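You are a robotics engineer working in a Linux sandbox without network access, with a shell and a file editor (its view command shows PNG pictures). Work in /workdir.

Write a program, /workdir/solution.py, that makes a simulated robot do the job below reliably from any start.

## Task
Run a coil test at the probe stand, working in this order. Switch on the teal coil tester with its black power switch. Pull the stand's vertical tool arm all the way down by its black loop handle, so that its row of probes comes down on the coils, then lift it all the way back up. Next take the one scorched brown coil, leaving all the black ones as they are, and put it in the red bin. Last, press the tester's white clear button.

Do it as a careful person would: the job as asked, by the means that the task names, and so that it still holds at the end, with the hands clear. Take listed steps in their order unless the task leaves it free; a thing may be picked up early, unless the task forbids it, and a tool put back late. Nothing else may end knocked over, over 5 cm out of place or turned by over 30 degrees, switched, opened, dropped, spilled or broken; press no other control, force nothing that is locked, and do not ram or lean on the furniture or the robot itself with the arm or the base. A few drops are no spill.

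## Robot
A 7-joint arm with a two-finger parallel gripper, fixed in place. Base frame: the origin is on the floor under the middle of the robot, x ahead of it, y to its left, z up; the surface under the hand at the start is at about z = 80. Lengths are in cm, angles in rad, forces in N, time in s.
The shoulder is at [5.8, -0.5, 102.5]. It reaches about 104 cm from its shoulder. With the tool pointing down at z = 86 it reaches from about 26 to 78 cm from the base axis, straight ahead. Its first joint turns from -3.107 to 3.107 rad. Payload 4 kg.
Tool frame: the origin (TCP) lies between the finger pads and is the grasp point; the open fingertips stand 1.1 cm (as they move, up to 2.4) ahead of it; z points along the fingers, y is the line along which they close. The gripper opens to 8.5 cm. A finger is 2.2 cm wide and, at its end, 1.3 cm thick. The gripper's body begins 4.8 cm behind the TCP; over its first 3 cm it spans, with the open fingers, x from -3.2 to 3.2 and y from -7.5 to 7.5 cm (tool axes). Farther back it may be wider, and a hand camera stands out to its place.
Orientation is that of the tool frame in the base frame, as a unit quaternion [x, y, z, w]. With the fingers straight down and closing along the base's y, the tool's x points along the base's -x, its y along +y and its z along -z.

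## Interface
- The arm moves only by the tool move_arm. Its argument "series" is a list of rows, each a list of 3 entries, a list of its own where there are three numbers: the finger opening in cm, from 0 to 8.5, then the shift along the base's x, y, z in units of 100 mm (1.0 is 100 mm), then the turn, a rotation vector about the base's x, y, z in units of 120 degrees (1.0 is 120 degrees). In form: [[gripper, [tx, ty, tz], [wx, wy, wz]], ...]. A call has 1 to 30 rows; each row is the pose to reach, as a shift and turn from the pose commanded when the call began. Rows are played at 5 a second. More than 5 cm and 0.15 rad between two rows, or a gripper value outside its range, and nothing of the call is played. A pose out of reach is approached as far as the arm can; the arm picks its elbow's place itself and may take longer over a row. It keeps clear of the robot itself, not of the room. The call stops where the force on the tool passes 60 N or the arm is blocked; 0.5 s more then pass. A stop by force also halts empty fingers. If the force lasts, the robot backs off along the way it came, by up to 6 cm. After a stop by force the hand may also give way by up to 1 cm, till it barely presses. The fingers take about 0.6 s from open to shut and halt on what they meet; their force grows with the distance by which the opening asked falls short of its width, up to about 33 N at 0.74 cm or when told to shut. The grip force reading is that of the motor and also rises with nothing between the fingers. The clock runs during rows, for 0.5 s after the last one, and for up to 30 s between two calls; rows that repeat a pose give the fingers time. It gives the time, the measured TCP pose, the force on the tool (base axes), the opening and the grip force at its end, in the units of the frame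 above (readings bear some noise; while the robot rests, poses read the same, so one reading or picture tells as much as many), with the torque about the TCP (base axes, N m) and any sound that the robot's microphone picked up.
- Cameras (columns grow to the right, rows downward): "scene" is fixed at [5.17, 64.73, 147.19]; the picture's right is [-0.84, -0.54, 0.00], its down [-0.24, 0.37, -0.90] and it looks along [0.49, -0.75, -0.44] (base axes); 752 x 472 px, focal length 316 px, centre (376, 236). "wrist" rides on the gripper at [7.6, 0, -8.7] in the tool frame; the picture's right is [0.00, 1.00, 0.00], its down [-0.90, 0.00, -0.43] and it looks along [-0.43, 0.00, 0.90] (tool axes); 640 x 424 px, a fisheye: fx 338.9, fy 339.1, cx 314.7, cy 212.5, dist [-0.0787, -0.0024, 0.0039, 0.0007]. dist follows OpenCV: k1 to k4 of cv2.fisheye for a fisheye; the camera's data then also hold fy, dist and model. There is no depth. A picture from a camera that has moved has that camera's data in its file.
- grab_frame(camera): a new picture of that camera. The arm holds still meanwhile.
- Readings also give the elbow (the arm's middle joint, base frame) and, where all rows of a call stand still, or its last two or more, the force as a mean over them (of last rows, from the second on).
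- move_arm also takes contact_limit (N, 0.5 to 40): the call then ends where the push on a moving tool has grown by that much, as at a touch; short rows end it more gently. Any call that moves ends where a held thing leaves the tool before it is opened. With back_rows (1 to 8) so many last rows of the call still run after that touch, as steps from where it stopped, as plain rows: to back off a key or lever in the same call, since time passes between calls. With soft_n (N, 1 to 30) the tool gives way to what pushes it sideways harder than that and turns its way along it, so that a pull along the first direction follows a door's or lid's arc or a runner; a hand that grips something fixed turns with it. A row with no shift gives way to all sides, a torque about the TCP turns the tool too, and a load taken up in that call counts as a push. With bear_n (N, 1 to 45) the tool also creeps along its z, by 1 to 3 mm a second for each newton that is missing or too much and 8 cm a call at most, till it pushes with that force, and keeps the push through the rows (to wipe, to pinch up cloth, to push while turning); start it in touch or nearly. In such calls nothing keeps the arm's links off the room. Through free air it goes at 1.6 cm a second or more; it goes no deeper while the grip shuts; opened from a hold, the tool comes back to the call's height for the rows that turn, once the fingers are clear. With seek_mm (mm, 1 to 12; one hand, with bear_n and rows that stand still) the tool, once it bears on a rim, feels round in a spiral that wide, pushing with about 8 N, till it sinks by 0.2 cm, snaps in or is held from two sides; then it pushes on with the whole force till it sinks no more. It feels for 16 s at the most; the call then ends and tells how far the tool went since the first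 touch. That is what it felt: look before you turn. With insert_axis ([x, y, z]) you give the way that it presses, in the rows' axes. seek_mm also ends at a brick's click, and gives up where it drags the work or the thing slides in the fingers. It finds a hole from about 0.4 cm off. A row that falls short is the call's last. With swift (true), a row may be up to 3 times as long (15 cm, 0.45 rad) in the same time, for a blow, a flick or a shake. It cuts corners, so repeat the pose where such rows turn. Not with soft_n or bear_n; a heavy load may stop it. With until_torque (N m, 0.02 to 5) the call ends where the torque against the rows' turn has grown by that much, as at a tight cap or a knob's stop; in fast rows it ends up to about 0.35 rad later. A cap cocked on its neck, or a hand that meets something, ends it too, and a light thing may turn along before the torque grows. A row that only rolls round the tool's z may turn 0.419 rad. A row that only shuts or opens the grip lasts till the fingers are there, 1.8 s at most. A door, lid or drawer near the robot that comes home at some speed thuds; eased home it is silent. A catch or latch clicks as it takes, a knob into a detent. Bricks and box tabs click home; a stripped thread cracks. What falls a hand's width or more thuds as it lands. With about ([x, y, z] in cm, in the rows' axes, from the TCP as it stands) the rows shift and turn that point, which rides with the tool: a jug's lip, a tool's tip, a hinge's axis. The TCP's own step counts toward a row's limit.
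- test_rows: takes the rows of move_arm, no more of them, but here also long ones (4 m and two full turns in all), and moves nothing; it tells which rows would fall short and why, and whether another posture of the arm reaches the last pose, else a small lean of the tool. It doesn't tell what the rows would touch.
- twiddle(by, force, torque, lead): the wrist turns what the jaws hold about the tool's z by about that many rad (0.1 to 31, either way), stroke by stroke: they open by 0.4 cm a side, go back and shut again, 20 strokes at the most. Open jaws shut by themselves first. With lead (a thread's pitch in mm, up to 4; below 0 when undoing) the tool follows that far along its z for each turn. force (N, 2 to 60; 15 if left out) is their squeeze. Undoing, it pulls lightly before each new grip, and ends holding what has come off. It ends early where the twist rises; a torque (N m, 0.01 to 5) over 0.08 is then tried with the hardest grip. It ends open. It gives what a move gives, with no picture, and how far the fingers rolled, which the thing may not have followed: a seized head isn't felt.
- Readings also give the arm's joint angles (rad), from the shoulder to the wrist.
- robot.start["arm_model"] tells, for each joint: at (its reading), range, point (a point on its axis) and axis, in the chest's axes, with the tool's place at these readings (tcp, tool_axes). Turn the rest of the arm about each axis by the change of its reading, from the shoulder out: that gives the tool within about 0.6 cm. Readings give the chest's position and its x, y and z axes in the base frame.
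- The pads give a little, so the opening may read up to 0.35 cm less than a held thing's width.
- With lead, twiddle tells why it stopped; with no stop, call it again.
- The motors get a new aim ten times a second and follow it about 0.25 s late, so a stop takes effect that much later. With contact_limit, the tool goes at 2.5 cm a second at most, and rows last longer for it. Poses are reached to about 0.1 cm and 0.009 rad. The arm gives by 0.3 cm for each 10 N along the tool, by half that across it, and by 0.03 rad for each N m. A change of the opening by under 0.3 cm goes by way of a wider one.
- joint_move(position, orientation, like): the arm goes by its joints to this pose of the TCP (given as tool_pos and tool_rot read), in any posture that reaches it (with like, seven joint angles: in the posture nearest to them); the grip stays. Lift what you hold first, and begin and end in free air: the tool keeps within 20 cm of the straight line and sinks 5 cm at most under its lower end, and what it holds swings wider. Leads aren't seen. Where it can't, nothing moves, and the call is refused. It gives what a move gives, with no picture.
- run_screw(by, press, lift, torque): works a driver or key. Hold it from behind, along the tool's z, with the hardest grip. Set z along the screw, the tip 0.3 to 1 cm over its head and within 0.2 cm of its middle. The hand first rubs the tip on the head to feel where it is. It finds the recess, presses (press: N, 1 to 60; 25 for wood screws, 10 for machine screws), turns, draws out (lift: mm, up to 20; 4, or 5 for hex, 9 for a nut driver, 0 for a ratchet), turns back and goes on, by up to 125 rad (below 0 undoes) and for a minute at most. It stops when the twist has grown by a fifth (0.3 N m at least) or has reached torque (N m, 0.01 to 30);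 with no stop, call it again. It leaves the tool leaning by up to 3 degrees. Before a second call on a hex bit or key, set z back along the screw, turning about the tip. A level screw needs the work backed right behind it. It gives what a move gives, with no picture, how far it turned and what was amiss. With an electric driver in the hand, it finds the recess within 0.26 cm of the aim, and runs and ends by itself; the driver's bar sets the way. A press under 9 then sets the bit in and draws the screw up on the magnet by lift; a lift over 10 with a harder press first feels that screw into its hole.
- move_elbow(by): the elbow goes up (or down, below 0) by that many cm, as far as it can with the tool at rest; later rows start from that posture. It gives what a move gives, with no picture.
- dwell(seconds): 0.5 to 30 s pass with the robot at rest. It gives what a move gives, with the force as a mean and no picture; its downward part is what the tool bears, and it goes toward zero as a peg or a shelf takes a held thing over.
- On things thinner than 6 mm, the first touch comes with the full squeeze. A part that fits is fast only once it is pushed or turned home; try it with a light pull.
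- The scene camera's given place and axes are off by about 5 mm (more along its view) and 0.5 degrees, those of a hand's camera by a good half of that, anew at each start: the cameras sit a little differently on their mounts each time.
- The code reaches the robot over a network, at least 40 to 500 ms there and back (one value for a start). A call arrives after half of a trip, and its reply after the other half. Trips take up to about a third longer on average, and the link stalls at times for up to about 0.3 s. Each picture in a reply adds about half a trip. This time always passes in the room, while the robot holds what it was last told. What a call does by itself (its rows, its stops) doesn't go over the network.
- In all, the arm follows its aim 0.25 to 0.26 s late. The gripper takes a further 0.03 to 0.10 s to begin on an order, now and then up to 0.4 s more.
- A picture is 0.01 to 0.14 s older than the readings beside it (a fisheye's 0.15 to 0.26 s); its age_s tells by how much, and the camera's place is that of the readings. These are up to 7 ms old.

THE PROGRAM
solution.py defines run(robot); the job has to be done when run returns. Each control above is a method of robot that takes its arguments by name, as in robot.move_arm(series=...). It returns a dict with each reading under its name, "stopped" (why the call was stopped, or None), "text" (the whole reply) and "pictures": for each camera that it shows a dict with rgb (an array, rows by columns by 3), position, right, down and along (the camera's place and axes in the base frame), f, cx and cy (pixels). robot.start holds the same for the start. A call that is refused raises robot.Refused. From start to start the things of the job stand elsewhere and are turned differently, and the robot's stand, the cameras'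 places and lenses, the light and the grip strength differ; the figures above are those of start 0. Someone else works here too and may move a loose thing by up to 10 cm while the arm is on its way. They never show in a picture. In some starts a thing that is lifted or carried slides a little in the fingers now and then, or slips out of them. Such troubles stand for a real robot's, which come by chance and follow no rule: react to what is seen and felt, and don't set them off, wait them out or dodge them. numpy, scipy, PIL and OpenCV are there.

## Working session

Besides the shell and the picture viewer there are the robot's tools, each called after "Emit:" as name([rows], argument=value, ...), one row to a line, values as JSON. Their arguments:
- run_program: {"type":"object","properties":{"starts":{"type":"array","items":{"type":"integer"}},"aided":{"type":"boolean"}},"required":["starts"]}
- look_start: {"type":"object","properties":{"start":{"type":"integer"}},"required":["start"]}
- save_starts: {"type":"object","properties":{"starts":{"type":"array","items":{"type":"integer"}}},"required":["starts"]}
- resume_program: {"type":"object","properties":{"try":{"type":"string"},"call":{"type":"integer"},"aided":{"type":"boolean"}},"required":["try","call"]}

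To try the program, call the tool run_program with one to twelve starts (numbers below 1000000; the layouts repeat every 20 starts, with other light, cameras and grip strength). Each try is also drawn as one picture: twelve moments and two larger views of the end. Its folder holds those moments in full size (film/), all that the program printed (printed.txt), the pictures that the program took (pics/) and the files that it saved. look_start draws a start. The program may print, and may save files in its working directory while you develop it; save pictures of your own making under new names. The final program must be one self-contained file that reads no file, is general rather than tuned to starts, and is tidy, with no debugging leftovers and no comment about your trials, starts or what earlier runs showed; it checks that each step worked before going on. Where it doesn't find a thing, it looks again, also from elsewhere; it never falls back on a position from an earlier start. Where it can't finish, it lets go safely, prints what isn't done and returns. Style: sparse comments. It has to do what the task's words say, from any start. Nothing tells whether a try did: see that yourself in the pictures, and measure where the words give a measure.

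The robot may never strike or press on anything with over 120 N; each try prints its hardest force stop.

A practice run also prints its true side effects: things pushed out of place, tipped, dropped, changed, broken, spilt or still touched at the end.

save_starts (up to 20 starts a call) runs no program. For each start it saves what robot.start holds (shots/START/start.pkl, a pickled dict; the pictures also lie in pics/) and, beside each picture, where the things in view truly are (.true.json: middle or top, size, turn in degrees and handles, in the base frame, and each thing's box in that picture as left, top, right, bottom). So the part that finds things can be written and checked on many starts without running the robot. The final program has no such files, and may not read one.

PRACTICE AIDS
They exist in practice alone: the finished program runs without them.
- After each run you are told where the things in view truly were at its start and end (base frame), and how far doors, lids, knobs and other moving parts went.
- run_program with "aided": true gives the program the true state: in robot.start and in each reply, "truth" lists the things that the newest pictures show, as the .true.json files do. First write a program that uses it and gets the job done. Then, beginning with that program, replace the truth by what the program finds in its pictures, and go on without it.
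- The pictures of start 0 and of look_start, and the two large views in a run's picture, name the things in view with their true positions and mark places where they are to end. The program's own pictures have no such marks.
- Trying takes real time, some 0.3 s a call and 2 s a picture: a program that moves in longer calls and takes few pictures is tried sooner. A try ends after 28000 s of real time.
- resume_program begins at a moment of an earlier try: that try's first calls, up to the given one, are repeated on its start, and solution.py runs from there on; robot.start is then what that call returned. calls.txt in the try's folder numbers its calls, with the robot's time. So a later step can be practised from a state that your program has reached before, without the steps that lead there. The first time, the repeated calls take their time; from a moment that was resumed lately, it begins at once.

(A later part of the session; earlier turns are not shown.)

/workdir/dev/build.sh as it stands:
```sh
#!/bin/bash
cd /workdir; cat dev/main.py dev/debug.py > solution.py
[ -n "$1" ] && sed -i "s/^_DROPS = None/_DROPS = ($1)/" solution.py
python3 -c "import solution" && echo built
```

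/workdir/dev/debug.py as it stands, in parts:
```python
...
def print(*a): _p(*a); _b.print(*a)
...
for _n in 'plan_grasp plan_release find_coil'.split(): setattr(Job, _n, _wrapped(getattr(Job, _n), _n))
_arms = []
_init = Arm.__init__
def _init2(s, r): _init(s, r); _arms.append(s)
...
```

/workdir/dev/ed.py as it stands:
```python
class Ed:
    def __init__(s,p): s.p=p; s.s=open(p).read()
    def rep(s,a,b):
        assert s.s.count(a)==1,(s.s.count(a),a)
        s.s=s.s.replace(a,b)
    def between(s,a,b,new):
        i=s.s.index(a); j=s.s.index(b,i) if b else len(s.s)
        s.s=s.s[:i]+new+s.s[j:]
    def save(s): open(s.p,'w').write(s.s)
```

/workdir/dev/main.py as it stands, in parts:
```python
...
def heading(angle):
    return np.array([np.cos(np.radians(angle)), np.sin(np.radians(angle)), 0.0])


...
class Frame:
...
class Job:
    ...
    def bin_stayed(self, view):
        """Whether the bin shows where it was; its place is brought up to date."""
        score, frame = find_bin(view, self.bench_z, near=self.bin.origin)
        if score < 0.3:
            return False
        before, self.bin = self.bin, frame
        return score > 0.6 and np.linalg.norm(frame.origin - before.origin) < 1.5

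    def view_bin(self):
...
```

Emit:
run_program(starts=[1208,2313,3416,4517,5601,6704,7805,8906,9009,10112,11214,12319])

```text
start 1208: the program ran to its end; ended at 164 s after 85 calls; force stops 0; side effects: none; picture: runs/008_start1208/film.png
truly, at the start (base frame, cm): tester power switch middle [54.9, -38.7, 88.1], turned to 0.0 degrees (shut 0.0, open 90.0); vertical tool arm middle [35.3, -67.7, 119.8], slid to 0.0 (shut 0.0, open 11.4); coil part middle [30.3, -72.6, 94.2], turned -135.0 degrees; reject bin middle [13.0, -58.6, 82.5], turned 16.0 degrees; tester clear button middle [48.6, -45.0, 87.1], slid to -0.0 (shut 0.0, open 0.4)
truly, at the end (base frame, cm): tester power switch middle [54.9, -38.7, 88.1], turned to 90.0 degrees (shut 0.0, open 90.0); vertical tool arm middle [35.3, -67.7, 119.8], slid to -0.0 (shut 0.0, open 11.4); coil part middle [13.5, -60.2, 81.1], turned -150.0 degrees; reject bin middle [13.0, -58.6, 82.5], turned 16.0 degrees; tester clear button middle [48.6, -45.0, 87.1], slid to -0.0 (shut 0.0, open 0.4)
truly, parts that move: tester power switch turns from 0 (shut) to 90 (open) degrees: 0 at the start, 0 to 90 on the way, 90 at the end; vertical tool arm slides from 0 (shut) to 114 (open) mm: 0 at the start, 0 to 114 on the way, -0 at the end; tester clear button slides from 0 (shut) to 4 (open) mm: -0 at the start, -0 to 4 on the way, -0 at the end; sixth test probe slides from 0 (shut) to 6 (open) mm: -0 at the start, -0 to 3.8 on the way, -0 at the end; infeed speed switch turns from 0 (shut) to 90 (open) degrees: 0 at the start, 0 to 0 on the way, 0 at the end; second test probe slides from 0 (shut) to 6 (open) mm: -0 at the start, -0 to 3 on the way, -0 at the end; third test probe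 slides from 0 (shut) to 6 (open) mm: -0 at the start, -0 to 3.7 on the way, -0 at the end; fourth test probe slides from 0 (shut) to 6 (open) mm: -0 at the start, -0 to 3.9 on the way, -0 at the end
The coil test is done.

start 2313: the program ran to its end; ended at 181 s after 84 calls; force stops 0; side effects: none; picture: runs/008_start2313/film.png
truly, at the start (base frame, cm): tester power switch middle [62.0, -38.7, 88.1], turned to 0.0 degrees (shut 0.0, open 90.0); vertical tool arm middle [42.4, -67.7, 119.8], slid to 0.0 (shut 0.0, open 11.4); coil part middle [37.4, -72.6, 94.2], turned -135.0 degrees; reject bin middle [29.7, -45.8, 82.5], turned -67.0 degrees; tester clear button middle [55.7, -45.0, 87.1], slid to -0.0 (shut 0.0, open 0.4)
truly, at the end (base frame, cm): tester power switch middle [62.0, -38.7, 88.1], turned to 90.0 degrees (shut 0.0, open 90.0); vertical tool arm middle [42.4, -67.7, 119.8], slid to 0.0 (shut 0.0, open 11.4); coil part middle [29.7, -46.0, 81.1], turned -142.0 degrees; reject bin middle [29.7, -45.8, 82.5], turned -67.0 degrees; tester clear button middle [55.7, -45.0, 87.1], slid to -0.0 (shut 0.0, open 0.4)
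truly, parts that move: tester power switch turns from 0 (shut) to 90 (open) degrees: 0 at the start, 0 to 90 on the way, 90 at the end; vertical tool arm slides from 0 (shut) to 114 (open) mm: 0 at the start, 0 to 114 on the way, 0 at the end; tester clear button slides from 0 (shut) to 4 (open) mm: -0 at the start, -0 to 4 on the way, -0 at the end; infeed speed switch turns from 0 (shut) to 90 (open) degrees: 0 at the start, 0 to 0 on the way, 0 at the end; first test probe slides from 0 (shut) to 6 (open) mm: -0 at the start, -0 to -0 on the way, -0 at the end; second test probe slides from 0 (shut) to 6 (open) mm: -0 at the start, -0 to 3 on the way, -0 at the end; third test probe slides from 0 (shut) to 6 (open) mm: -0 at the start, -0 to 3.7 on the way, -0 at the end; fourth test probe slides from 0 (shut) to 6 (open) mm: -0 at the start, -0 to 3.9 on the way, -0 at the end
The coil test is done.

start 3416: the program ran to its end; ended at 161 s after 84 calls; force stops 0; side effects: none; picture: runs/008_start3416/film.png
truly, at the start (base frame, cm): tester power switch middle [62.0, -38.7, 88.1], turned to 0.0 degrees (shut 0.0, open 90.0); vertical tool arm middle [42.4, -67.7, 119.8], slid to 0.0 (shut 0.0, open 11.4); coil part middle [37.4, -72.6, 94.2], turned -135.0 degrees; reject bin middle [13.1, -42.9, 82.5], turned 166.0 degrees; tester clear button middle [55.7, -45.0, 87.1], slid to -0.0 (shut 0.0, open 0.4)
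truly, at the end (base frame, cm): tester power switch middle [62.0, -38.7, 88.1], turned to 90.0 degrees (shut 0.0, open 90.0); vertical tool arm middle [42.4, -67.7, 119.8], slid to 0.0 (shut 0.0, open 11.4); coil part middle [13.4, -44.3, 81.1], turned -154.0 degrees; reject bin middle [13.1, -42.9, 82.5], turned 166.0 degrees; tester clear button middle [55.7, -45.0, 87.1], slid to -0.0 (shut 0.0, open 0.4)
truly, parts that move: tester power switch turns from 0 (shut) to 90 (open) degrees: 0 at the start, 0 to 90 on the way, 90 at the end; vertical tool arm slides from 0 (shut) to 114 (open) mm: 0 at the start, 0 to 114 on the way, 0 at the end; tester clear button slides from 0 (shut) to 4 (open) mm: -0 at the start, -0 to 4 on the way, -0 at the end; second test probe slides from 0 (shut) to 6 (open) mm: -0 at the start, -0 to 3 on the way, -0 at the end; third test probe slides from 0 (shut) to 6 (open) mm: -0 at the start, -0 to 3.7 on the way, -0 at the end; fourth test probe slides from 0 (shut) to 6 (open) mm: -0 at the start, -0 to 3.9 on the way, -0 at the end; infeed speed switch turns from 0 (shut) to 90 (open) degrees: 0 at the start, 0 to 0 on the way, 0 at the end; infeed stop button slides from 0 (shut) to 4 (open) mm: -0 at the start, -0 to -0 on the way, -0 at the end
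The coil test is done.

start 4517: the program ran to its end; ended at 171 s after 84 calls; force stops 0; side effects: none; picture: runs/008_start4517/film.png
truly, at the start (base frame, cm): tester power switch middle [54.9, -38.7, 88.1], turned to 0.0 degrees (shut 0.0, open 90.0); vertical tool arm middle [35.3, -67.7, 119.8], slid to 0.0 (shut 0.0, open 11.4); coil part middle [30.3, -72.6, 94.2], turned -135.0 degrees; reject bin middle [4.5, -54.4, 82.5], turned 103.0 degrees; tester clear button middle [48.6, -45.0, 87.1], slid to -0.0 (shut 0.0, open 0.4)
truly, at the end (base frame, cm): tester power switch middle [54.9, -38.7, 88.1], turned to 90.0 degrees (shut 0.0, open 90.0); vertical tool arm middle [35.3, -67.7, 119.8], slid to -0.0 (shut 0.0, open 11.4); coil part middle [4.5, -54.7, 81.1], turned -167.0 degrees; reject bin middle [4.5, -54.4, 82.5], turned 103.0 degrees; tester clear button middle [48.6, -45.0, 87.1], slid to -0.0 (shut 0.0, open 0.4)
truly, parts that move: tester power switch turns from 0 (shut) to 90 (open) degrees: 0 at the start, 0 to 90 on the way, 90 at the end; vertical tool arm slides from 0 (shut) to 114 (open) mm: 0 at the start, 0 to 114 on the way, -0 at the end; tester clear button slides from 0 (shut) to 4 (open) mm: -0 at the start, -0 to 4 on the way, -0 at the end; first test probe slides from 0 (shut) to 6 (open) mm: -0 at the start, -0 to -0 on the way, -0 at the end; second test probe slides from 0 (shut) to 6 (open) mm: -0 at the start, -0 to 3 on the way, -0 at the end; third test probe slides from 0 (shut) to 6 (open) mm: -0 at the start, -0 to 3.7 on the way, -0 at the end; fourth test probe slides from 0 (shut) to 6 (open) mm: -0 at the start, -0 to 3.9 on the way, -0 at the end; fifth test probe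 slides from 0 (shut) to 6 (open) mm: -0 at the start, -0 to 3.8 on the way, -0 at the end
The coil test is done.

start 5601: the program ran to its end; ended at 149 s after 84 calls; force stops 0; side effects: none; picture: runs/008_start5601/film.png
truly, at the start (base frame, cm): tester power switch middle [69.1, -31.6, 88.1], turned to 0.0 degrees (shut 0.0, open 90.0); vertical tool arm middle [49.5, -60.6, 119.8], slid to 0.0 (shut 0.0, open 11.4); coil part middle [44.5, -65.6, 94.2], turned -135.0 degrees; reject bin middle [25.7, -55.0, 82.5], turned 125.0 degrees; tester clear button middle [62.7, -38.0, 87.1], slid to -0.0 (shut 0.0, open 0.4)
truly, at the end (base frame, cm): tester power switch middle [69.1, -31.6, 88.1], turned to 90.0 degrees (shut 0.0, open 90.0); vertical tool arm middle [49.5, -60.6, 119.8], slid to 0.0 (shut 0.0, open 11.4); coil part middle [25.2, -55.6, 81.1], turned -160.0 degrees; reject bin middle [25.8, -55.0, 82.5], turned 126.0 degrees; tester clear button middle [62.7, -38.0, 87.1], slid to -0.0 (shut 0.0, open 0.4)
truly, parts that move: tester power switch turns from 0 (shut) to 90 (open) degrees: 0 at the start, 0 to 90 on the way, 90 at the end; vertical tool arm slides from 0 (shut) to 114 (open) mm: 0 at the start, 0 to 114 on the way, 0 at the end; tester clear button slides from 0 (shut) to 4 (open) mm: -0 at the start, -0 to 4 on the way, -0 at the end; first test probe slides from 0 (shut) to 6 (open) mm: -0 at the start, -0 to -0 on the way, -0 at the end; second test probe slides from 0 (shut) to 6 (open) mm: -0 at the start, -0 to 3 on the way, -0 at the end; third test probe slides from 0 (shut) to 6 (open) mm: -0 at the start, -0 to 3.7 on the way, -0 at the end; fourth test probe slides from 0 (shut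) to 6 (open) mm: -0 at the start, -0 to 3.9 on the way, -0 at the end; fifth test probe slides from 0 (shut) to 6 (open) mm: -0 at the start, -0 to 3.8 on the way, -0 at the end
The coil test is done.

start 6704: the program ran to its end; ended at 144 s after 85 calls; force stops 0; side effects: none; picture: runs/008_start6704/film.png
truly, at the start (base frame, cm): tester power switch middle [58.5, -42.2, 88.1], turned to 0.0 degrees (shut 0.0, open 90.0); vertical tool arm middle [38.9, -71.2, 119.8], slid to 0.0 (shut 0.0, open 11.4); coil part middle [33.9, -76.2, 94.2], turned -135.0 degrees; reject bin middle [22.0, -33.6, 82.5], turned -111.0 degrees; tester clear button middle [52.1, -48.6, 87.1], slid to -0.0 (shut 0.0, open 0.4)
truly, at the end (base frame, cm): tester power switch middle [58.5, -42.2, 88.1], turned to 90.0 degrees (shut 0.0, open 90.0); vertical tool arm middle [38.9, -71.2, 119.8], slid to 0.0 (shut 0.0, open 11.4); coil part middle [23.0, -34.8, 81.1], turned -134.0 degrees; reject bin middle [22.0, -33.6, 82.5], turned -111.0 degrees; tester clear button middle [52.1, -48.6, 87.1], slid to -0.0 (shut 0.0, open 0.4)
truly, parts that move: tester power switch turns from 0 (shut) to 90 (open) degrees: 0 at the start, 0 to 90 on the way, 90 at the end; vertical tool arm slides from 0 (shut) to 114 (open) mm: 0 at the start, 0 to 114 on the way, 0 at the end; tester clear button slides from 0 (shut) to 4 (open) mm: -0 at the start, -0 to 4 on the way, -0 at the end; fifth test probe slides from 0 (shut) to 6 (open) mm: -0 at the start, -0 to 3.8 on the way, -0 at the end; sixth test probe slides from 0 (shut) to 6 (open) mm: -0 at the start, -0 to 3.8 on the way, -0 at the end; second test probe slides from 0 (shut) to 6 (open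) mm: -0 at the start, -0 to 3 on the way, -0 at the end; third test probe slides from 0 (shut) to 6 (open) mm: -0 at the start, -0 to 3.7 on the way, -0 at the end; fourth test probe slides from 0 (shut) to 6 (open) mm: -0 at the start, -0 to 3.9 on the way, -0 at the end
The coil test is done.

start 7805: the program ran to its end; ended at 162 s after 85 calls; force stops 0; side effects: none; picture: runs/008_start7805/film.png
truly, at the start (base frame, cm): tester power switch middle [61.2, 11.5, 88.1], turned to 0.0 degrees (shut 0.0, open 90.0); vertical tool arm middle [67.8, -22.9, 119.8], slid to 0.0 (shut 0.0, open 11.4); coil part middle [67.8, -29.9, 94.2], turned -90.0 degrees; reject bin middle [37.1, -44.4, 82.5], turned 134.0 degrees; tester clear button middle [61.2, 2.5, 87.1], slid to -0.0 (shut 0.0, open 0.4)
truly, at the end (base frame, cm): tester power switch middle [61.2, 11.5, 88.1], turned to 90.0 degrees (shut 0.0, open 90.0); vertical tool arm middle [67.8, -22.9, 119.8], slid to 0.0 (shut 0.0, open 11.4); coil part middle [37.1, -44.0, 81.1], turned -132.0 degrees; reject bin middle [37.1, -44.4, 82.5], turned 134.0 degrees; tester clear button middle [61.2, 2.5, 87.1], slid to -0.0 (shut 0.0, open 0.4); fifth test probe middle [68.4, -21.9, 108.0], slid to -0.0 (shut 0.0, open 0.6); sixth test probe middle [68.4, -23.8, 108.0], slid to -0.0 (shut 0.0, open 0.6)
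truly, parts that move: tester power switch turns from 0 (shut) to 90 (open) degrees: 0 at the start, 0 to 90 on the way, 90 at the end; vertical tool arm slides from 0 (shut) to 114 (open) mm: 0 at the start, 0 to 114 on the way, 0 at the end; tester clear button slides from 0 (shut) to 4 (open) mm: -0 at the start, -0 to 4 on the way, -0 at the end; infeed speed switch turns from 0 (shut) to 90 (open) degrees: 0 at the start, 0 to 0 on the way, 0 at the end; first test probe slides from 0 (shut) to 6 (open) mm: -0 at the start, -0 to -0 on the way, -0 at the end; second test probe slides from 0 (shut) to 6 (open) mm: -0 at the start, -0 to 3 on the way, -0 at the end; third test probe slides from 0 (shut) to 6 (open) mm: -0 at the start, -0 to 3.7 on the way, -0 at the end; fourth test probe slides from 0 (shut) to 6 (open) mm: -0 at the start, -0 to 3.9 on the way, -0 at the end
The coil test is done.

start 8906: the program ran to its end; ended at 139 s after 84 calls; force stops 0; side effects: none; picture: runs/008_start8906/film.png
truly, at the start (base frame, cm): tester power switch middle [51.4, -42.2, 88.1], turned to 0.0 degrees (shut 0.0, open 90.0); vertical tool arm middle [31.8, -71.2, 119.8], slid to 0.0 (shut 0.0, open 11.4); coil part middle [26.8, -76.2, 94.2], turned -135.0 degrees; reject bin middle [25.8, -45.0, 82.5], turned 2.0 degrees; tester clear button middle [45.1, -48.6, 87.1], slid to -0.0 (shut 0.0, open 0.4); first test probe middle [41.6, -62.3, 108.0], slid to -0.0 (shut 0.0, open 0.6); second test probe middle [40.2, -63.6, 108.0], slid to -0.0 (shut 0.0, open 0.6); third test probe middle [37.2, -66.6, 108.0], slid to -0.0 (shut 0.0, open 0.6); fourth test probe middle [35.9, -67.9, 108.0], slid to -0.0 (shut 0.0, open 0.6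)
truly, at the end (base frame, cm): tester power switch middle [51.4, -42.2, 88.1], turned to 90.0 degrees (shut 0.0, open 90.0); vertical tool arm middle [31.8, -71.2, 119.8], slid to -0.0 (shut 0.0, open 11.4); coil part middle [26.6, -46.6, 81.1], turned -139.0 degrees; reject bin middle [25.8, -45.0, 82.5], turned 2.0 degrees; tester clear button middle [45.1, -48.6, 87.1], slid to -0.0 (shut 0.0, open 0.4)
truly, parts that move: tester power switch turns from 0 (shut) to 90 (open) degrees: 0 at the start, 0 to 90 on the way, 90 at the end; vertical tool arm slides from 0 (shut) to 114 (open) mm: 0 at the start, 0 to 114 on the way, -0 at the end; tester clear button slides from 0 (shut) to 4 (open) mm: -0 at the start, -0 to 4 on the way, -0 at the end; first test probe slides from 0 (shut) to 6 (open) mm: -0 at the start, -0 to -0 on the way, -0 at the end; second test probe slides from 0 (shut) to 6 (open) mm: -0 at the start, -0 to 3 on the way, -0 at the end; third test probe slides from 0 (shut) to 6 (open) mm: -0 at the start, -0 to 3.7 on the way, -0 at the end; fourth test probe slides from 0 (shut) to 6 (open) mm: -0 at the start, -0 to 3.9 on the way, -0 at the end; fifth test probe slides from 0 (shut) to 6 (open) mm: -0 at the start, -0 to 3.8 on the way, -0 at the end
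The coil test is done.

start 9009: the program ran to its end; ended at 155 s after 84 calls; force stops 0; side effects: none; picture: runs/008_start9009/film.png
truly, at the start (base frame, cm): tester power switch middle [62.0, -38.7, 88.1], turned to 0.0 degrees (shut 0.0, open 90.0); vertical tool arm middle [42.4, -67.7, 119.8], slid to 0.0 (shut 0.0, open 11.4); coil part middle [37.4, -72.6, 94.2], turned -135.0 degrees; reject bin middle [16.6, -62.8, 82.5], turned -64.0 degrees; tester clear button middle [55.7, -45.0, 87.1], slid to -0.0 (shut 0.0, open 0.4)
truly, at the end (base frame, cm): tester power switch middle [62.0, -38.7, 88.1], turned to 90.0 degrees (shut 0.0, open 90.0); vertical tool arm middle [42.4, -67.7, 119.8], slid to -0.0 (shut 0.0, open 11.4); coil part middle [16.7, -63.7, 81.1], turned -159.0 degrees; reject bin middle [16.6, -62.8, 82.5], turned -64.0 degrees; tester clear button middle [55.7, -45.0, 87.1], slid to -0.0 (shut 0.0, open 0.4)
truly, parts that move: tester power switch turns from 0 (shut) to 90 (open) degrees: 0 at the start, 0 to 90 on the way, 90 at the end; vertical tool arm slides from 0 (shut) to 114 (open) mm: 0 at the start, 0 to 114 on the way, -0 at the end; tester clear button slides from 0 (shut) to 4 (open) mm: -0 at the start, -0 to 4 on the way, -0 at the end; sixth test probe slides from 0 (shut) to 6 (open) mm: -0 at the start, -0 to 3.8 on the way, -0 at the end; second test probe slides from 0 (shut) to 6 (open) mm: -0 at the start, -0 to 3 on the way, -0 at the end; third test probe slides from 0 (shut) to 6 (open) mm: -0 at the start, -0 to 3.7 on the way, -0 at the end; fourth test probe slides from 0 (shut) to 6 (open) mm: -0 at the start, -0 to 3.9 on the way, -0 at the end; fifth test probe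 slides from 0 (shut) to 6 (open) mm: -0 at the start, -0 to 3.8 on the way, -0 at the end
The coil test is done.

start 10112: the program ran to its end; ended at 195 s after 99 calls; force stops 0; side effects: none; picture: runs/008_start10112/film.png
truly, at the start (base frame, cm): tester power switch middle [47.9, -38.7, 88.1], turned to 0.0 degrees (shut 0.0, open 90.0); vertical tool arm middle [28.2, -67.7, 119.8], slid to 0.0 (shut 0.0, open 11.4); coil part middle [23.2, -72.6, 94.2], turned -135.0 degrees; reject bin middle [8.9, -40.6, 82.5], turned -144.0 degrees; tester clear button middle [41.5, -45.0, 87.1], slid to -0.0 (shut 0.0, open 0.4); first test probe middle [38.0, -58.7, 108.0], slid to -0.0 (shut 0.0, open 0.6)
truly, at the end (base frame, cm): tester power switch middle [47.9, -38.7, 88.1], turned to 90.0 degrees (shut 0.0, open 90.0); vertical tool arm middle [28.2, -67.7, 119.8], slid to 0.0 (shut 0.0, open 11.4); coil part middle [10.7, -39.9, 81.1], turned -142.0 degrees; reject bin middle [8.9, -40.6, 82.5], turned -144.0 degrees; tester clear button middle [41.5, -45.0, 87.1], slid to -0.0 (shut 0.0, open 0.4)
truly, parts that move: tester power switch turns from 0 (shut) to 90 (open) degrees: 0 at the start, 0 to 90 on the way, 90 at the end; vertical tool arm slides from 0 (shut) to 114 (open) mm: 0 at the start, 0 to 114 on the way, 0 at the end; tester clear button slides from 0 (shut) to 4 (open) mm: -0 at the start, -0 to 4 on the way, -0 at the end; first test probe slides from 0 (shut) to 6 (open) mm: -0 at the start, -0 to -0 on the way, -0 at the end; second test probe slides from 0 (shut) to 6 (open) mm: -0 at the start, -0 to 3 on the way, -0 at the end; third test probe slides from 0 (shut) to 6 (open) mm: -0 at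 the start, -0 to 3.7 on the way, -0 at the end; fourth test probe slides from 0 (shut) to 6 (open) mm: -0 at the start, -0 to 3.9 on the way, -0 at the end; fifth test probe slides from 0 (shut) to 6 (open) mm: -0 at the start, -0 to 3.8 on the way, -0 at the end
64 [20.25, -72.52, 101.08] stopped in row 1: the held thing left the tool; the commanded pose is now the measured one
The coil test is done.

start 11214: the program ran to its end; ended at 154 s after 87 calls; force stops 0; side effects: none; picture: runs/008_start11214/film.png
truly, at the start (base frame, cm): tester power switch middle [71.2, 11.5, 88.1], turned to 0.0 degrees (shut 0.0, open 90.0); vertical tool arm middle [77.8, -22.9, 119.8], slid to 0.0 (shut 0.0, open 11.4); coil part middle [77.8, -29.9, 94.2], turned -90.0 degrees; reject bin middle [47.6, 8.8, 82.5], turned -57.0 degrees; tester clear button middle [71.2, 2.5, 87.1], slid to -0.0 (shut 0.0, open 0.4)
truly, at the end (base frame, cm): tester power switch middle [71.2, 11.5, 88.1], turned to 90.0 degrees (shut 0.0, open 90.0); vertical tool arm middle [77.8, -22.9, 119.8], slid to 0.0 (shut 0.0, open 11.4); coil part middle [48.7, 9.0, 81.1], turned -66.0 degrees; reject bin middle [47.6, 8.8, 82.5], turned -57.0 degrees; tester clear button middle [71.2, 2.5, 87.1], slid to -0.0 (shut 0.0, open 0.4)
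truly, parts that move: tester power switch turns from 0 (shut) to 90 (open) degrees: 0 at the start, 0 to 90 on the way, 90 at the end; vertical tool arm slides from 0 (shut) to 114 (open) mm: 0 at the start, 0 to 114 on the way, 0 at the end; tester clear button slides from 0 (shut) to 4 (open) mm: -0 at the start, -0 to 4 on the way, -0 at the end; second test probe slides from 0 (shut) to 6 (open) mm: -0 at the start, -0 to 3 on the way, -0 at the end; third test probe slides from 0 (shut) to 6 (open) mm: -0 at the start, -0 to 3.7 on the way, -0 at the end; fourth test probe slides from 0 (shut) to 6 (open) mm: -0 at the start, -0 to 3.9 on the way, -0 at the end; fifth test probe slides from 0 (shut) to 6 (open) mm: -0 at the start, -0 to 3.8 on the way, -0 at the end; infeed speed switch turns from 0 (shut) to 90 (open) degrees: 0 at the start, 0 to 0 on the way, 0 at the end
The coil test is done.

start 12319: the program ran to its end; ended at 158 s after 85 calls; force stops 0; side effects: none; picture: runs/008_start12319/film.png
truly, at the start (base frame, cm): tester power switch middle [66.2, 11.5, 88.1], turned to 0.0 degrees (shut 0.0, open 90.0); vertical tool arm middle [72.8, -22.9, 119.8], slid to 0.0 (shut 0.0, open 11.4); coil part middle [72.8, -29.9, 94.2], turned -90.0 degrees; reject bin middle [51.4, -60.2, 82.5], turned -27.0 degrees; tester clear button middle [66.2, 2.5, 87.1], slid to -0.0 (shut 0.0, open 0.4)
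truly, at the end (base frame, cm): tester power switch middle [66.2, 11.5, 88.1], turned to 90.0 degrees (shut 0.0, open 90.0); vertical tool arm middle [72.8, -22.9, 119.8], slid to -0.0 (shut 0.0, open 11.4); coil part middle [51.7, -61.3, 81.1], turned -142.0 degrees; reject bin middle [51.4, -60.2, 82.5], turned -27.0 degrees; tester clear button middle [66.2, 2.5, 87.1], slid to -0.0 (shut 0.0, open 0.4)
truly, parts that move: tester power switch turns from 0 (shut) to 90 (open) degrees: 0 at the start, 0 to 90 on the way, 90 at the end; vertical tool arm slides from 0 (shut) to 114 (open) mm: 0 at the start, 0 to 114 on the way, -0 at the end; tester clear button slides from 0 (shut) to 4 (open) mm: -0 at the start, -0 to 4 on the way, -0 at the end; second test probe slides from 0 (shut) to 6 (open) mm: -0 at the start, -0 to 3 on the way, -0 at the end; third test probe slides from 0 (shut) to 6 (open) mm: -0 at the start, -0 to 3.7 on the way, -0 at the end; fourth test probe slides from 0 (shut) to 6 (open) mm: -0 at the start, -0 to 3.9 on the way, -0 at the end; infeed speed switch turns from 0 (shut) to 90 (open) degrees: 0 at the start, 0 to 0 on the way, 0 at the end; infeed stop button slides from 0 (shut) to 4 (open) mm: -0 at the start, -0 to -0 on the way, -0 at the end
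The coil test is done.
```

```bash
cd /workdir && sed -n '/^56 /,/^92 /p' runs/008_start10112/log.txt | sed 's/ q \[[^]]*\]//; s/(blob.*//' | cut -c1-170; grep -c . runs/006_start12/log.txt; grep -n "STOP" runs/00[5-8]*/log.txt | grep -v "torque grew" | grep -v "test drop" | sed 's/ q \[[^]]*\]//' | cut -c1-190
```

```text
56 picture wrist
    find_rings (ring([ 21.6  -73.83  96.03] miss 0.01 dir -55 
    find_coil ring([ 21.6  -73.83  96.03] miss 0.01 dir -55 
    plan_grasp ([ 35.19 -35.52 -45.26], 2.60, [-0.8   0.81  1.79], [1.5 2.  4. ]) [0.0s]
57 t121.1 4 [16.48, -68.54, 103.25] [ 35. -36. -46.] F [0.5, -0.9, -0.2] w 2.54 
58 picture wrist
    seen_again ring([ 21.55 -73.76  96.04] miss 0.04 dir -52 
59 t123.4 4 [18.96, -71.05, 100.17] [ 35. -36. -46.] F [0.1, -0.4, -0.3] w 2.54 
60 picture wrist
    seen_again ring([ 21.62 -73.86  95.97] miss 0.05 dir -50 
61 t126.2 4 [20.79, -73.08, 97.74] [ 35. -36. -46.] F [-0.3, -0.9, -0.9] w 2.54 
62 t128.2 4 [20.8, -73.05, 97.78] [ 35. -36. -46.] F [-0.1, 0.4, 0.1] w 0.68 
63 t130.6 7 [20.29, -72.51, 101.13] [ 35. -36. -46.] F [-0.1, 0.3, -0.1] w 0.01 
64 t131.7 5 [20.25, -72.52, 101.08] [ 35. -36. -46.] F [0.1, -0.1, 0.6] w 0.01 STOP stopped in row 1: the held thing left the tool; the commanded pose is now the measured
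65 t135.0 12 [9.49, -42.45, 101.49] [  0.  -0. -65.] F [-0.0, 0.5, -0.1] w 0.01 
66 picture wrist
    find_bin (1.10, Frame([  8.9  -40.6   79.99], 124.0)) [0.4s]
    bin_holds_coil False [0.0s]
67 t139.3 12 [13.15, -62.81, 107.4] [ 35. -35. -45.] F [-0.1, -0.4, 0.2] w 8.54 
68 picture wrist
69 t141.7 5 [6.9, -69.11, 107.23] [ 35. -35. -45.] F [-0.2, -0.4, 0.4] w 8.54 
70 picture wrist
    find_rings (ring([ 18.23 -70.12  92.86] miss 0.04 dir -45 
    find_coil ring([ 18.23 -70.12  92.86] miss 0.04 dir -45 
    plan_grasp ([ 19.19 -16.03 -39.88], 3.48, [-0.01  0.01  2.09], None) [0.5s]
71 t145.1 7 [15.78, -68.0, 101.99] [ 19. -16. -40.] F [0.6, 0.3, -0.3] w 3.43 
72 picture wrist
    seen_again ring([ 18.13 -70.05  92.93] miss 0.06 dir -45 
73 t147.3 4 [17.2, -68.98, 98.32] [ 19. -16. -40.] F [-0.1, -0.4, -0.3] w 3.43 
74 picture wrist
    seen_again ring([ 18.11 -70.04  92.9 ] miss 0.09 dir -45 
75 t150.2 4 [18.17, -69.91, 95.05] [ 19. -16. -40.] F [0.8, -0.1, 0.0] w 3.43 
76 t152.2 4 [18.18, -69.9, 95.05] [ 19. -16. -40.] F [-0.1, 0.2, 0.0] w 0.68 
77 t154.5 7 [17.54, -69.47, 98.39] [ 19. -16. -40.] F [-0.2, -0.3, 0.1] w 0.63 
78 t156.9 7 [6.39, -58.2, 102.09] [ 19. -16. -40.] F [0.5, -0.2, -0.5] w 0.63 
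79 t159.6 9 [9.26, -41.28, 101.6] [ -0.   0. -66.] F [-0.0, 0.6, 0.1] w 0.63 
80 picture wrist
    find_bin (1.10, Frame([  8.9  -40.6   79.99], 124.0)) [0.3s]
    plan_release ([  0.    -0.   -55.57], [  8.9  -40.6   85.89]) [0.0s]
81 t162.2 4 [8.74, -40.67, 93.89] [ -0.  -0. -56.] F [-0.5, -0.2, -0.8] w 0.63 
82 picture wrist
    find_bin (0.88, Frame([  8.9  -40.6   79.99], 124.0)) [0.3s]
83 t167.5 9 [8.94, -40.56, 85.97] [ -0.  -0. -56.] F [-0.6, 0.1, 0.1] w 0.63 
84 picture wrist
    find_bin (0.61, Frame([  8.7  -40.6   79.99], 124.0)) [0.3s]
85 t170.5 4 [8.95, -40.57, 85.99] [ -0.  -0. -56.] F [0.0, -0.1, -0.0] w 2.57 
86 t172.2 4 [9.08, -40.43, 93.93] [ -0.  -0. -56.] F [-0.2, 0.1, -0.2] w 2.57 
87 t173.8 4 [8.96, -40.97, 101.78] [ -0.  -0. -66.] F [0.2, 0.4, 0.9] w 2.57 
88 picture wrist
    find_bin (1.04, Frame([  9.   -40.6   79.99], 124.0)) [0.3s]
    bin_holds_coil True [0.0s]
89 t178.0 12 [38.44, -38.2, 103.82] [ 17. -18. -22.] F [0.1, -0.4, 0.1] w 8.54 
90 picture wrist
    match_panel (0.85, Frame([ 45.   -41.94  86.49], -45.3)) [0.1s]
91 t180.4 4 [41.61, -45.07, 95.03] [  3.  -4. -26.] F [-0.1, -0.6, 0.9] w 0.0 
92 t182.1 4 [41.54, -45.24, 90.97] [ -0.  -0. -26.] F [-0.2, -0.2, 0.7] w 0.0 
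runs/007_start104/log.txt:151:79 t135.2 4 [-4.2, -78.28, 82.84] [ -9. -23.  53.] F [-0.4, -0.6, 1.4] w 2.68 STOP stopped in row 4: the force on the tool changed by as much as was asked; the 
runs/007_start104/log.txt:188:99 t170.6 20 [16.15, -44.99, 101.77] [ -2.  -6. -18.] F [1.5, -0.1, -0.4] w 0.03 STOP stopped in row 15: the held thing left the tool; the commanded pose is now
runs/007_start104/log.txt:235:119 t193.3 4 [17.75, -65.35, 82.55] [-1. -5. 41.] F [0.3, 0.1, 0.9] w 2.61 STOP stopped in row 4: the force on the tool changed by as much as was asked; the com
runs/007_start112/log.txt:157:81 t141.7 7 [2.42, -62.12, 101.42] [ 0. -0. 28.] F [0.3, -0.3, 0.9] w 0.0 STOP stopped in row 7: the held thing left the tool; the commanded pose is now the mea
runs/007_start112/log.txt:187:94 t161.6 4 [5.59, -61.51, 83.15] [-0. -0. 60.] F [-0.1, 0.5, 1.2] w 2.46 STOP stopped in row 4: the force on the tool changed by as much as was asked; the comm
runs/007_start116/log.txt:151:79 t141.1 7 [29.78, -35.02, 85.82] [-0. -0. 15.] F [-0.6, -0.2, -1.0] w 0.01 STOP stopped in row 7: the held thing left the tool; the commanded pose is now the 
runs/007_start116/log.txt:180:91 t158.1 4 [30.77, -35.03, 82.37] [ 0.  0. 16.] F [-0.3, 0.6, 0.9] w 2.5 STOP stopped in row 4: the force on the tool changed by as much as was asked; the comm
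runs/008_start10112/log.txt:88:64 t131.7 5 [20.25, -72.52, 101.08] [ 35. -36. -46.] F [0.1, -0.1, 0.6] w 0.01 STOP stopped in row 1: the held thing left the tool; the commanded pose is now tgrep: runs/006_start12/log.txt: No such file or directory
```

View /workdir/runs/008_start10112/film.png

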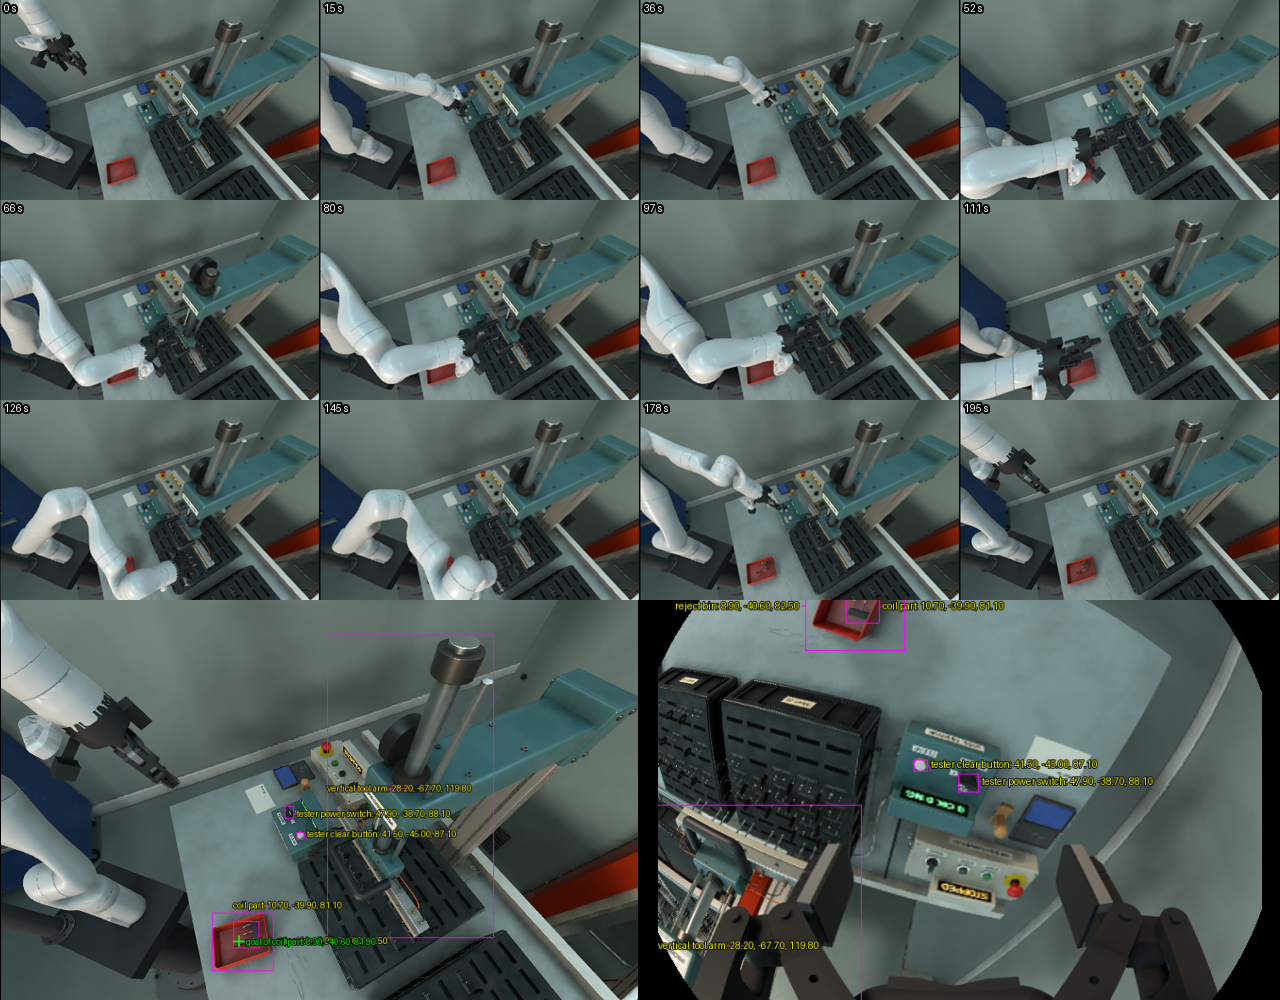

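```bash
cd /workdir && for r in runs/007_* runs/008_*; do echo -n "$r: "; grep -A14 "plan_release" $r/log.txt | grep "find_bin" | sed 's/.*find_bin (\([0-9.]*\), Frame(\[\(.*\)\], \(.*\))).*/\1 [\2]/' | tr -s ' ' | tr '\n' ' '; echo; done
```

```text
runs/007_start104: 0.91 [ 21.8 -33.5 79.99] 0.65 [ 21.8 -33.5 79.99] 
runs/007_start105: 0.94 [ 36.9 -44.6 79.95] 0.63 [ 36.9 -44.4 79.95] 
runs/007_start108: 
runs/007_start109: 
runs/007_start112: 0.92 [ 9. -40.5 80.06] 0.61 [ 8.8 -40.5 80.06] 
runs/007_start113: 0.92 [ 29.6 -46. 80.18] 0.64 [ 29.6 -45.8 80.18] 
runs/007_start116: 0.90 [ 13. -42.9 79.98] 0.64 [ 13. -42.9 79.98] 
runs/007_start117: 
runs/008_start10112: 0.88 [ 8.9 -40.6 79.99] 0.61 [ 8.7 -40.6 79.99] 1.04 [ 9. -40.6 79.99] 
runs/008_start11214: 0.88 [47.5 8.7 80.01] 0.79 [47.5 8.7 80.01] 1.03 [47.5 8.9 80.01] 
runs/008_start1208: 0.89 [ 13. -58.6 80.03] 0.81 [ 13. -58.6 80.03] 1.05 [ 13. -58.7 80.03] 
runs/008_start12319: 0.98 [ 51.3 -60.2 79.94] 0.95 [ 51.5 -60.2 79.94] 1.05 [ 51.5 -60. 79.94] 
runs/008_start2313: 0.96 [ 29.7 -45.7 80. ] 0.94 [ 29.7 -45.7 80. ] 1.06 [ 29.7 -45.7 80. ] 
runs/008_start3416: 0.90 [ 13. -42.8 80.05] 0.84 [ 13. -42.8 80.05] 1.05 [ 13.2 -42.8 80.05] 
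runs/008_start4517: 0.96 [ 4.3 -54.2 80.07] 0.94 [ 4.5 -54. 80.07] 1.05 [ 4.5 -54.2 80.07] 
runs/008_start5601: 0.94 [ 25.8 -54.9 79.97] 0.95 [ 25.6 -54.9 79.97] 1.05 [ 25.6 -54.9 79.97] 
runs/008_start6704: 0.88 [ 22. -33.7 79.98] 0.84 [ 22. -33.7 79.98] 1.03 [ 22. -33.5 79.98] 
runs/008_start7805: 0.94 [ 37. -44.2 80.04] 0.92 [ 37. -44.4 80.04] 1.04 [ 37. -44.4 80.04] 
runs/008_start8906: 0.86 [ 25.8 -45. 79.97] 0.82 [ 25.8 -45. 79.97] 1.04 [ 25.8 -44.9 79.97] 
runs/008_start9009: 0.96 [ 16.5 -62.5 79.96] 0.95 [ 16.5 -62.5 79.96] 1.05 [ 16.5 -62.7 79.96] 
```

```bash
cd /workdir/dev && python3 - <<'EOF'
from ed import Ed
e=Ed('main.py')
e.rep('''        if score < 0.3:
            return False
        before, self.bin = self.bin, frame
        return score > 0.6 and np.linalg.norm(frame.origin - before.origin) < 1.5
''','''        if score < 0.4:
            return False
        before, self.bin = self.bin, frame
        return np.linalg.norm(frame.origin - before.origin) < 1.5
''')
e.save()
e=Ed('debug.py')
e.rep('''_arms = []
''','''_SHIFT = False
_shifted = []
_view_bin = Job.view_bin
def _view_bin2(s):
    view = _view_bin(s)
    if _SHIFT and s.arm.carrying and not _shifted:
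        rng = np.random.default_rng(int(view.rgb.sum()))
        d = rng.uniform(3, 10) * heading(s.stand.yaw + 180 + rng.uniform(-100, 100))
        _shifted.append(d); print('TEST bin belief off by', d.round(1))
        s.bin = Frame(s.bin.origin + d, s.bin.yaw + rng.uniform(-20, 20))
    return view
Job.view_bin = _view_bin2
_arms = []
''')
e.save()
EOF
cat >> build.sh <<'EOF'
[ -n "$2" ] && sed -i "s/^_SHIFT = False/_SHIFT = True/" solution.py
true
EOF
./build.sh 2,12 shift; grep -n "^_DROPS\|^_SHIFT" ../solution.py
```

```text
built
942:_DROPS = (2,12)
964:_SHIFT = True
```

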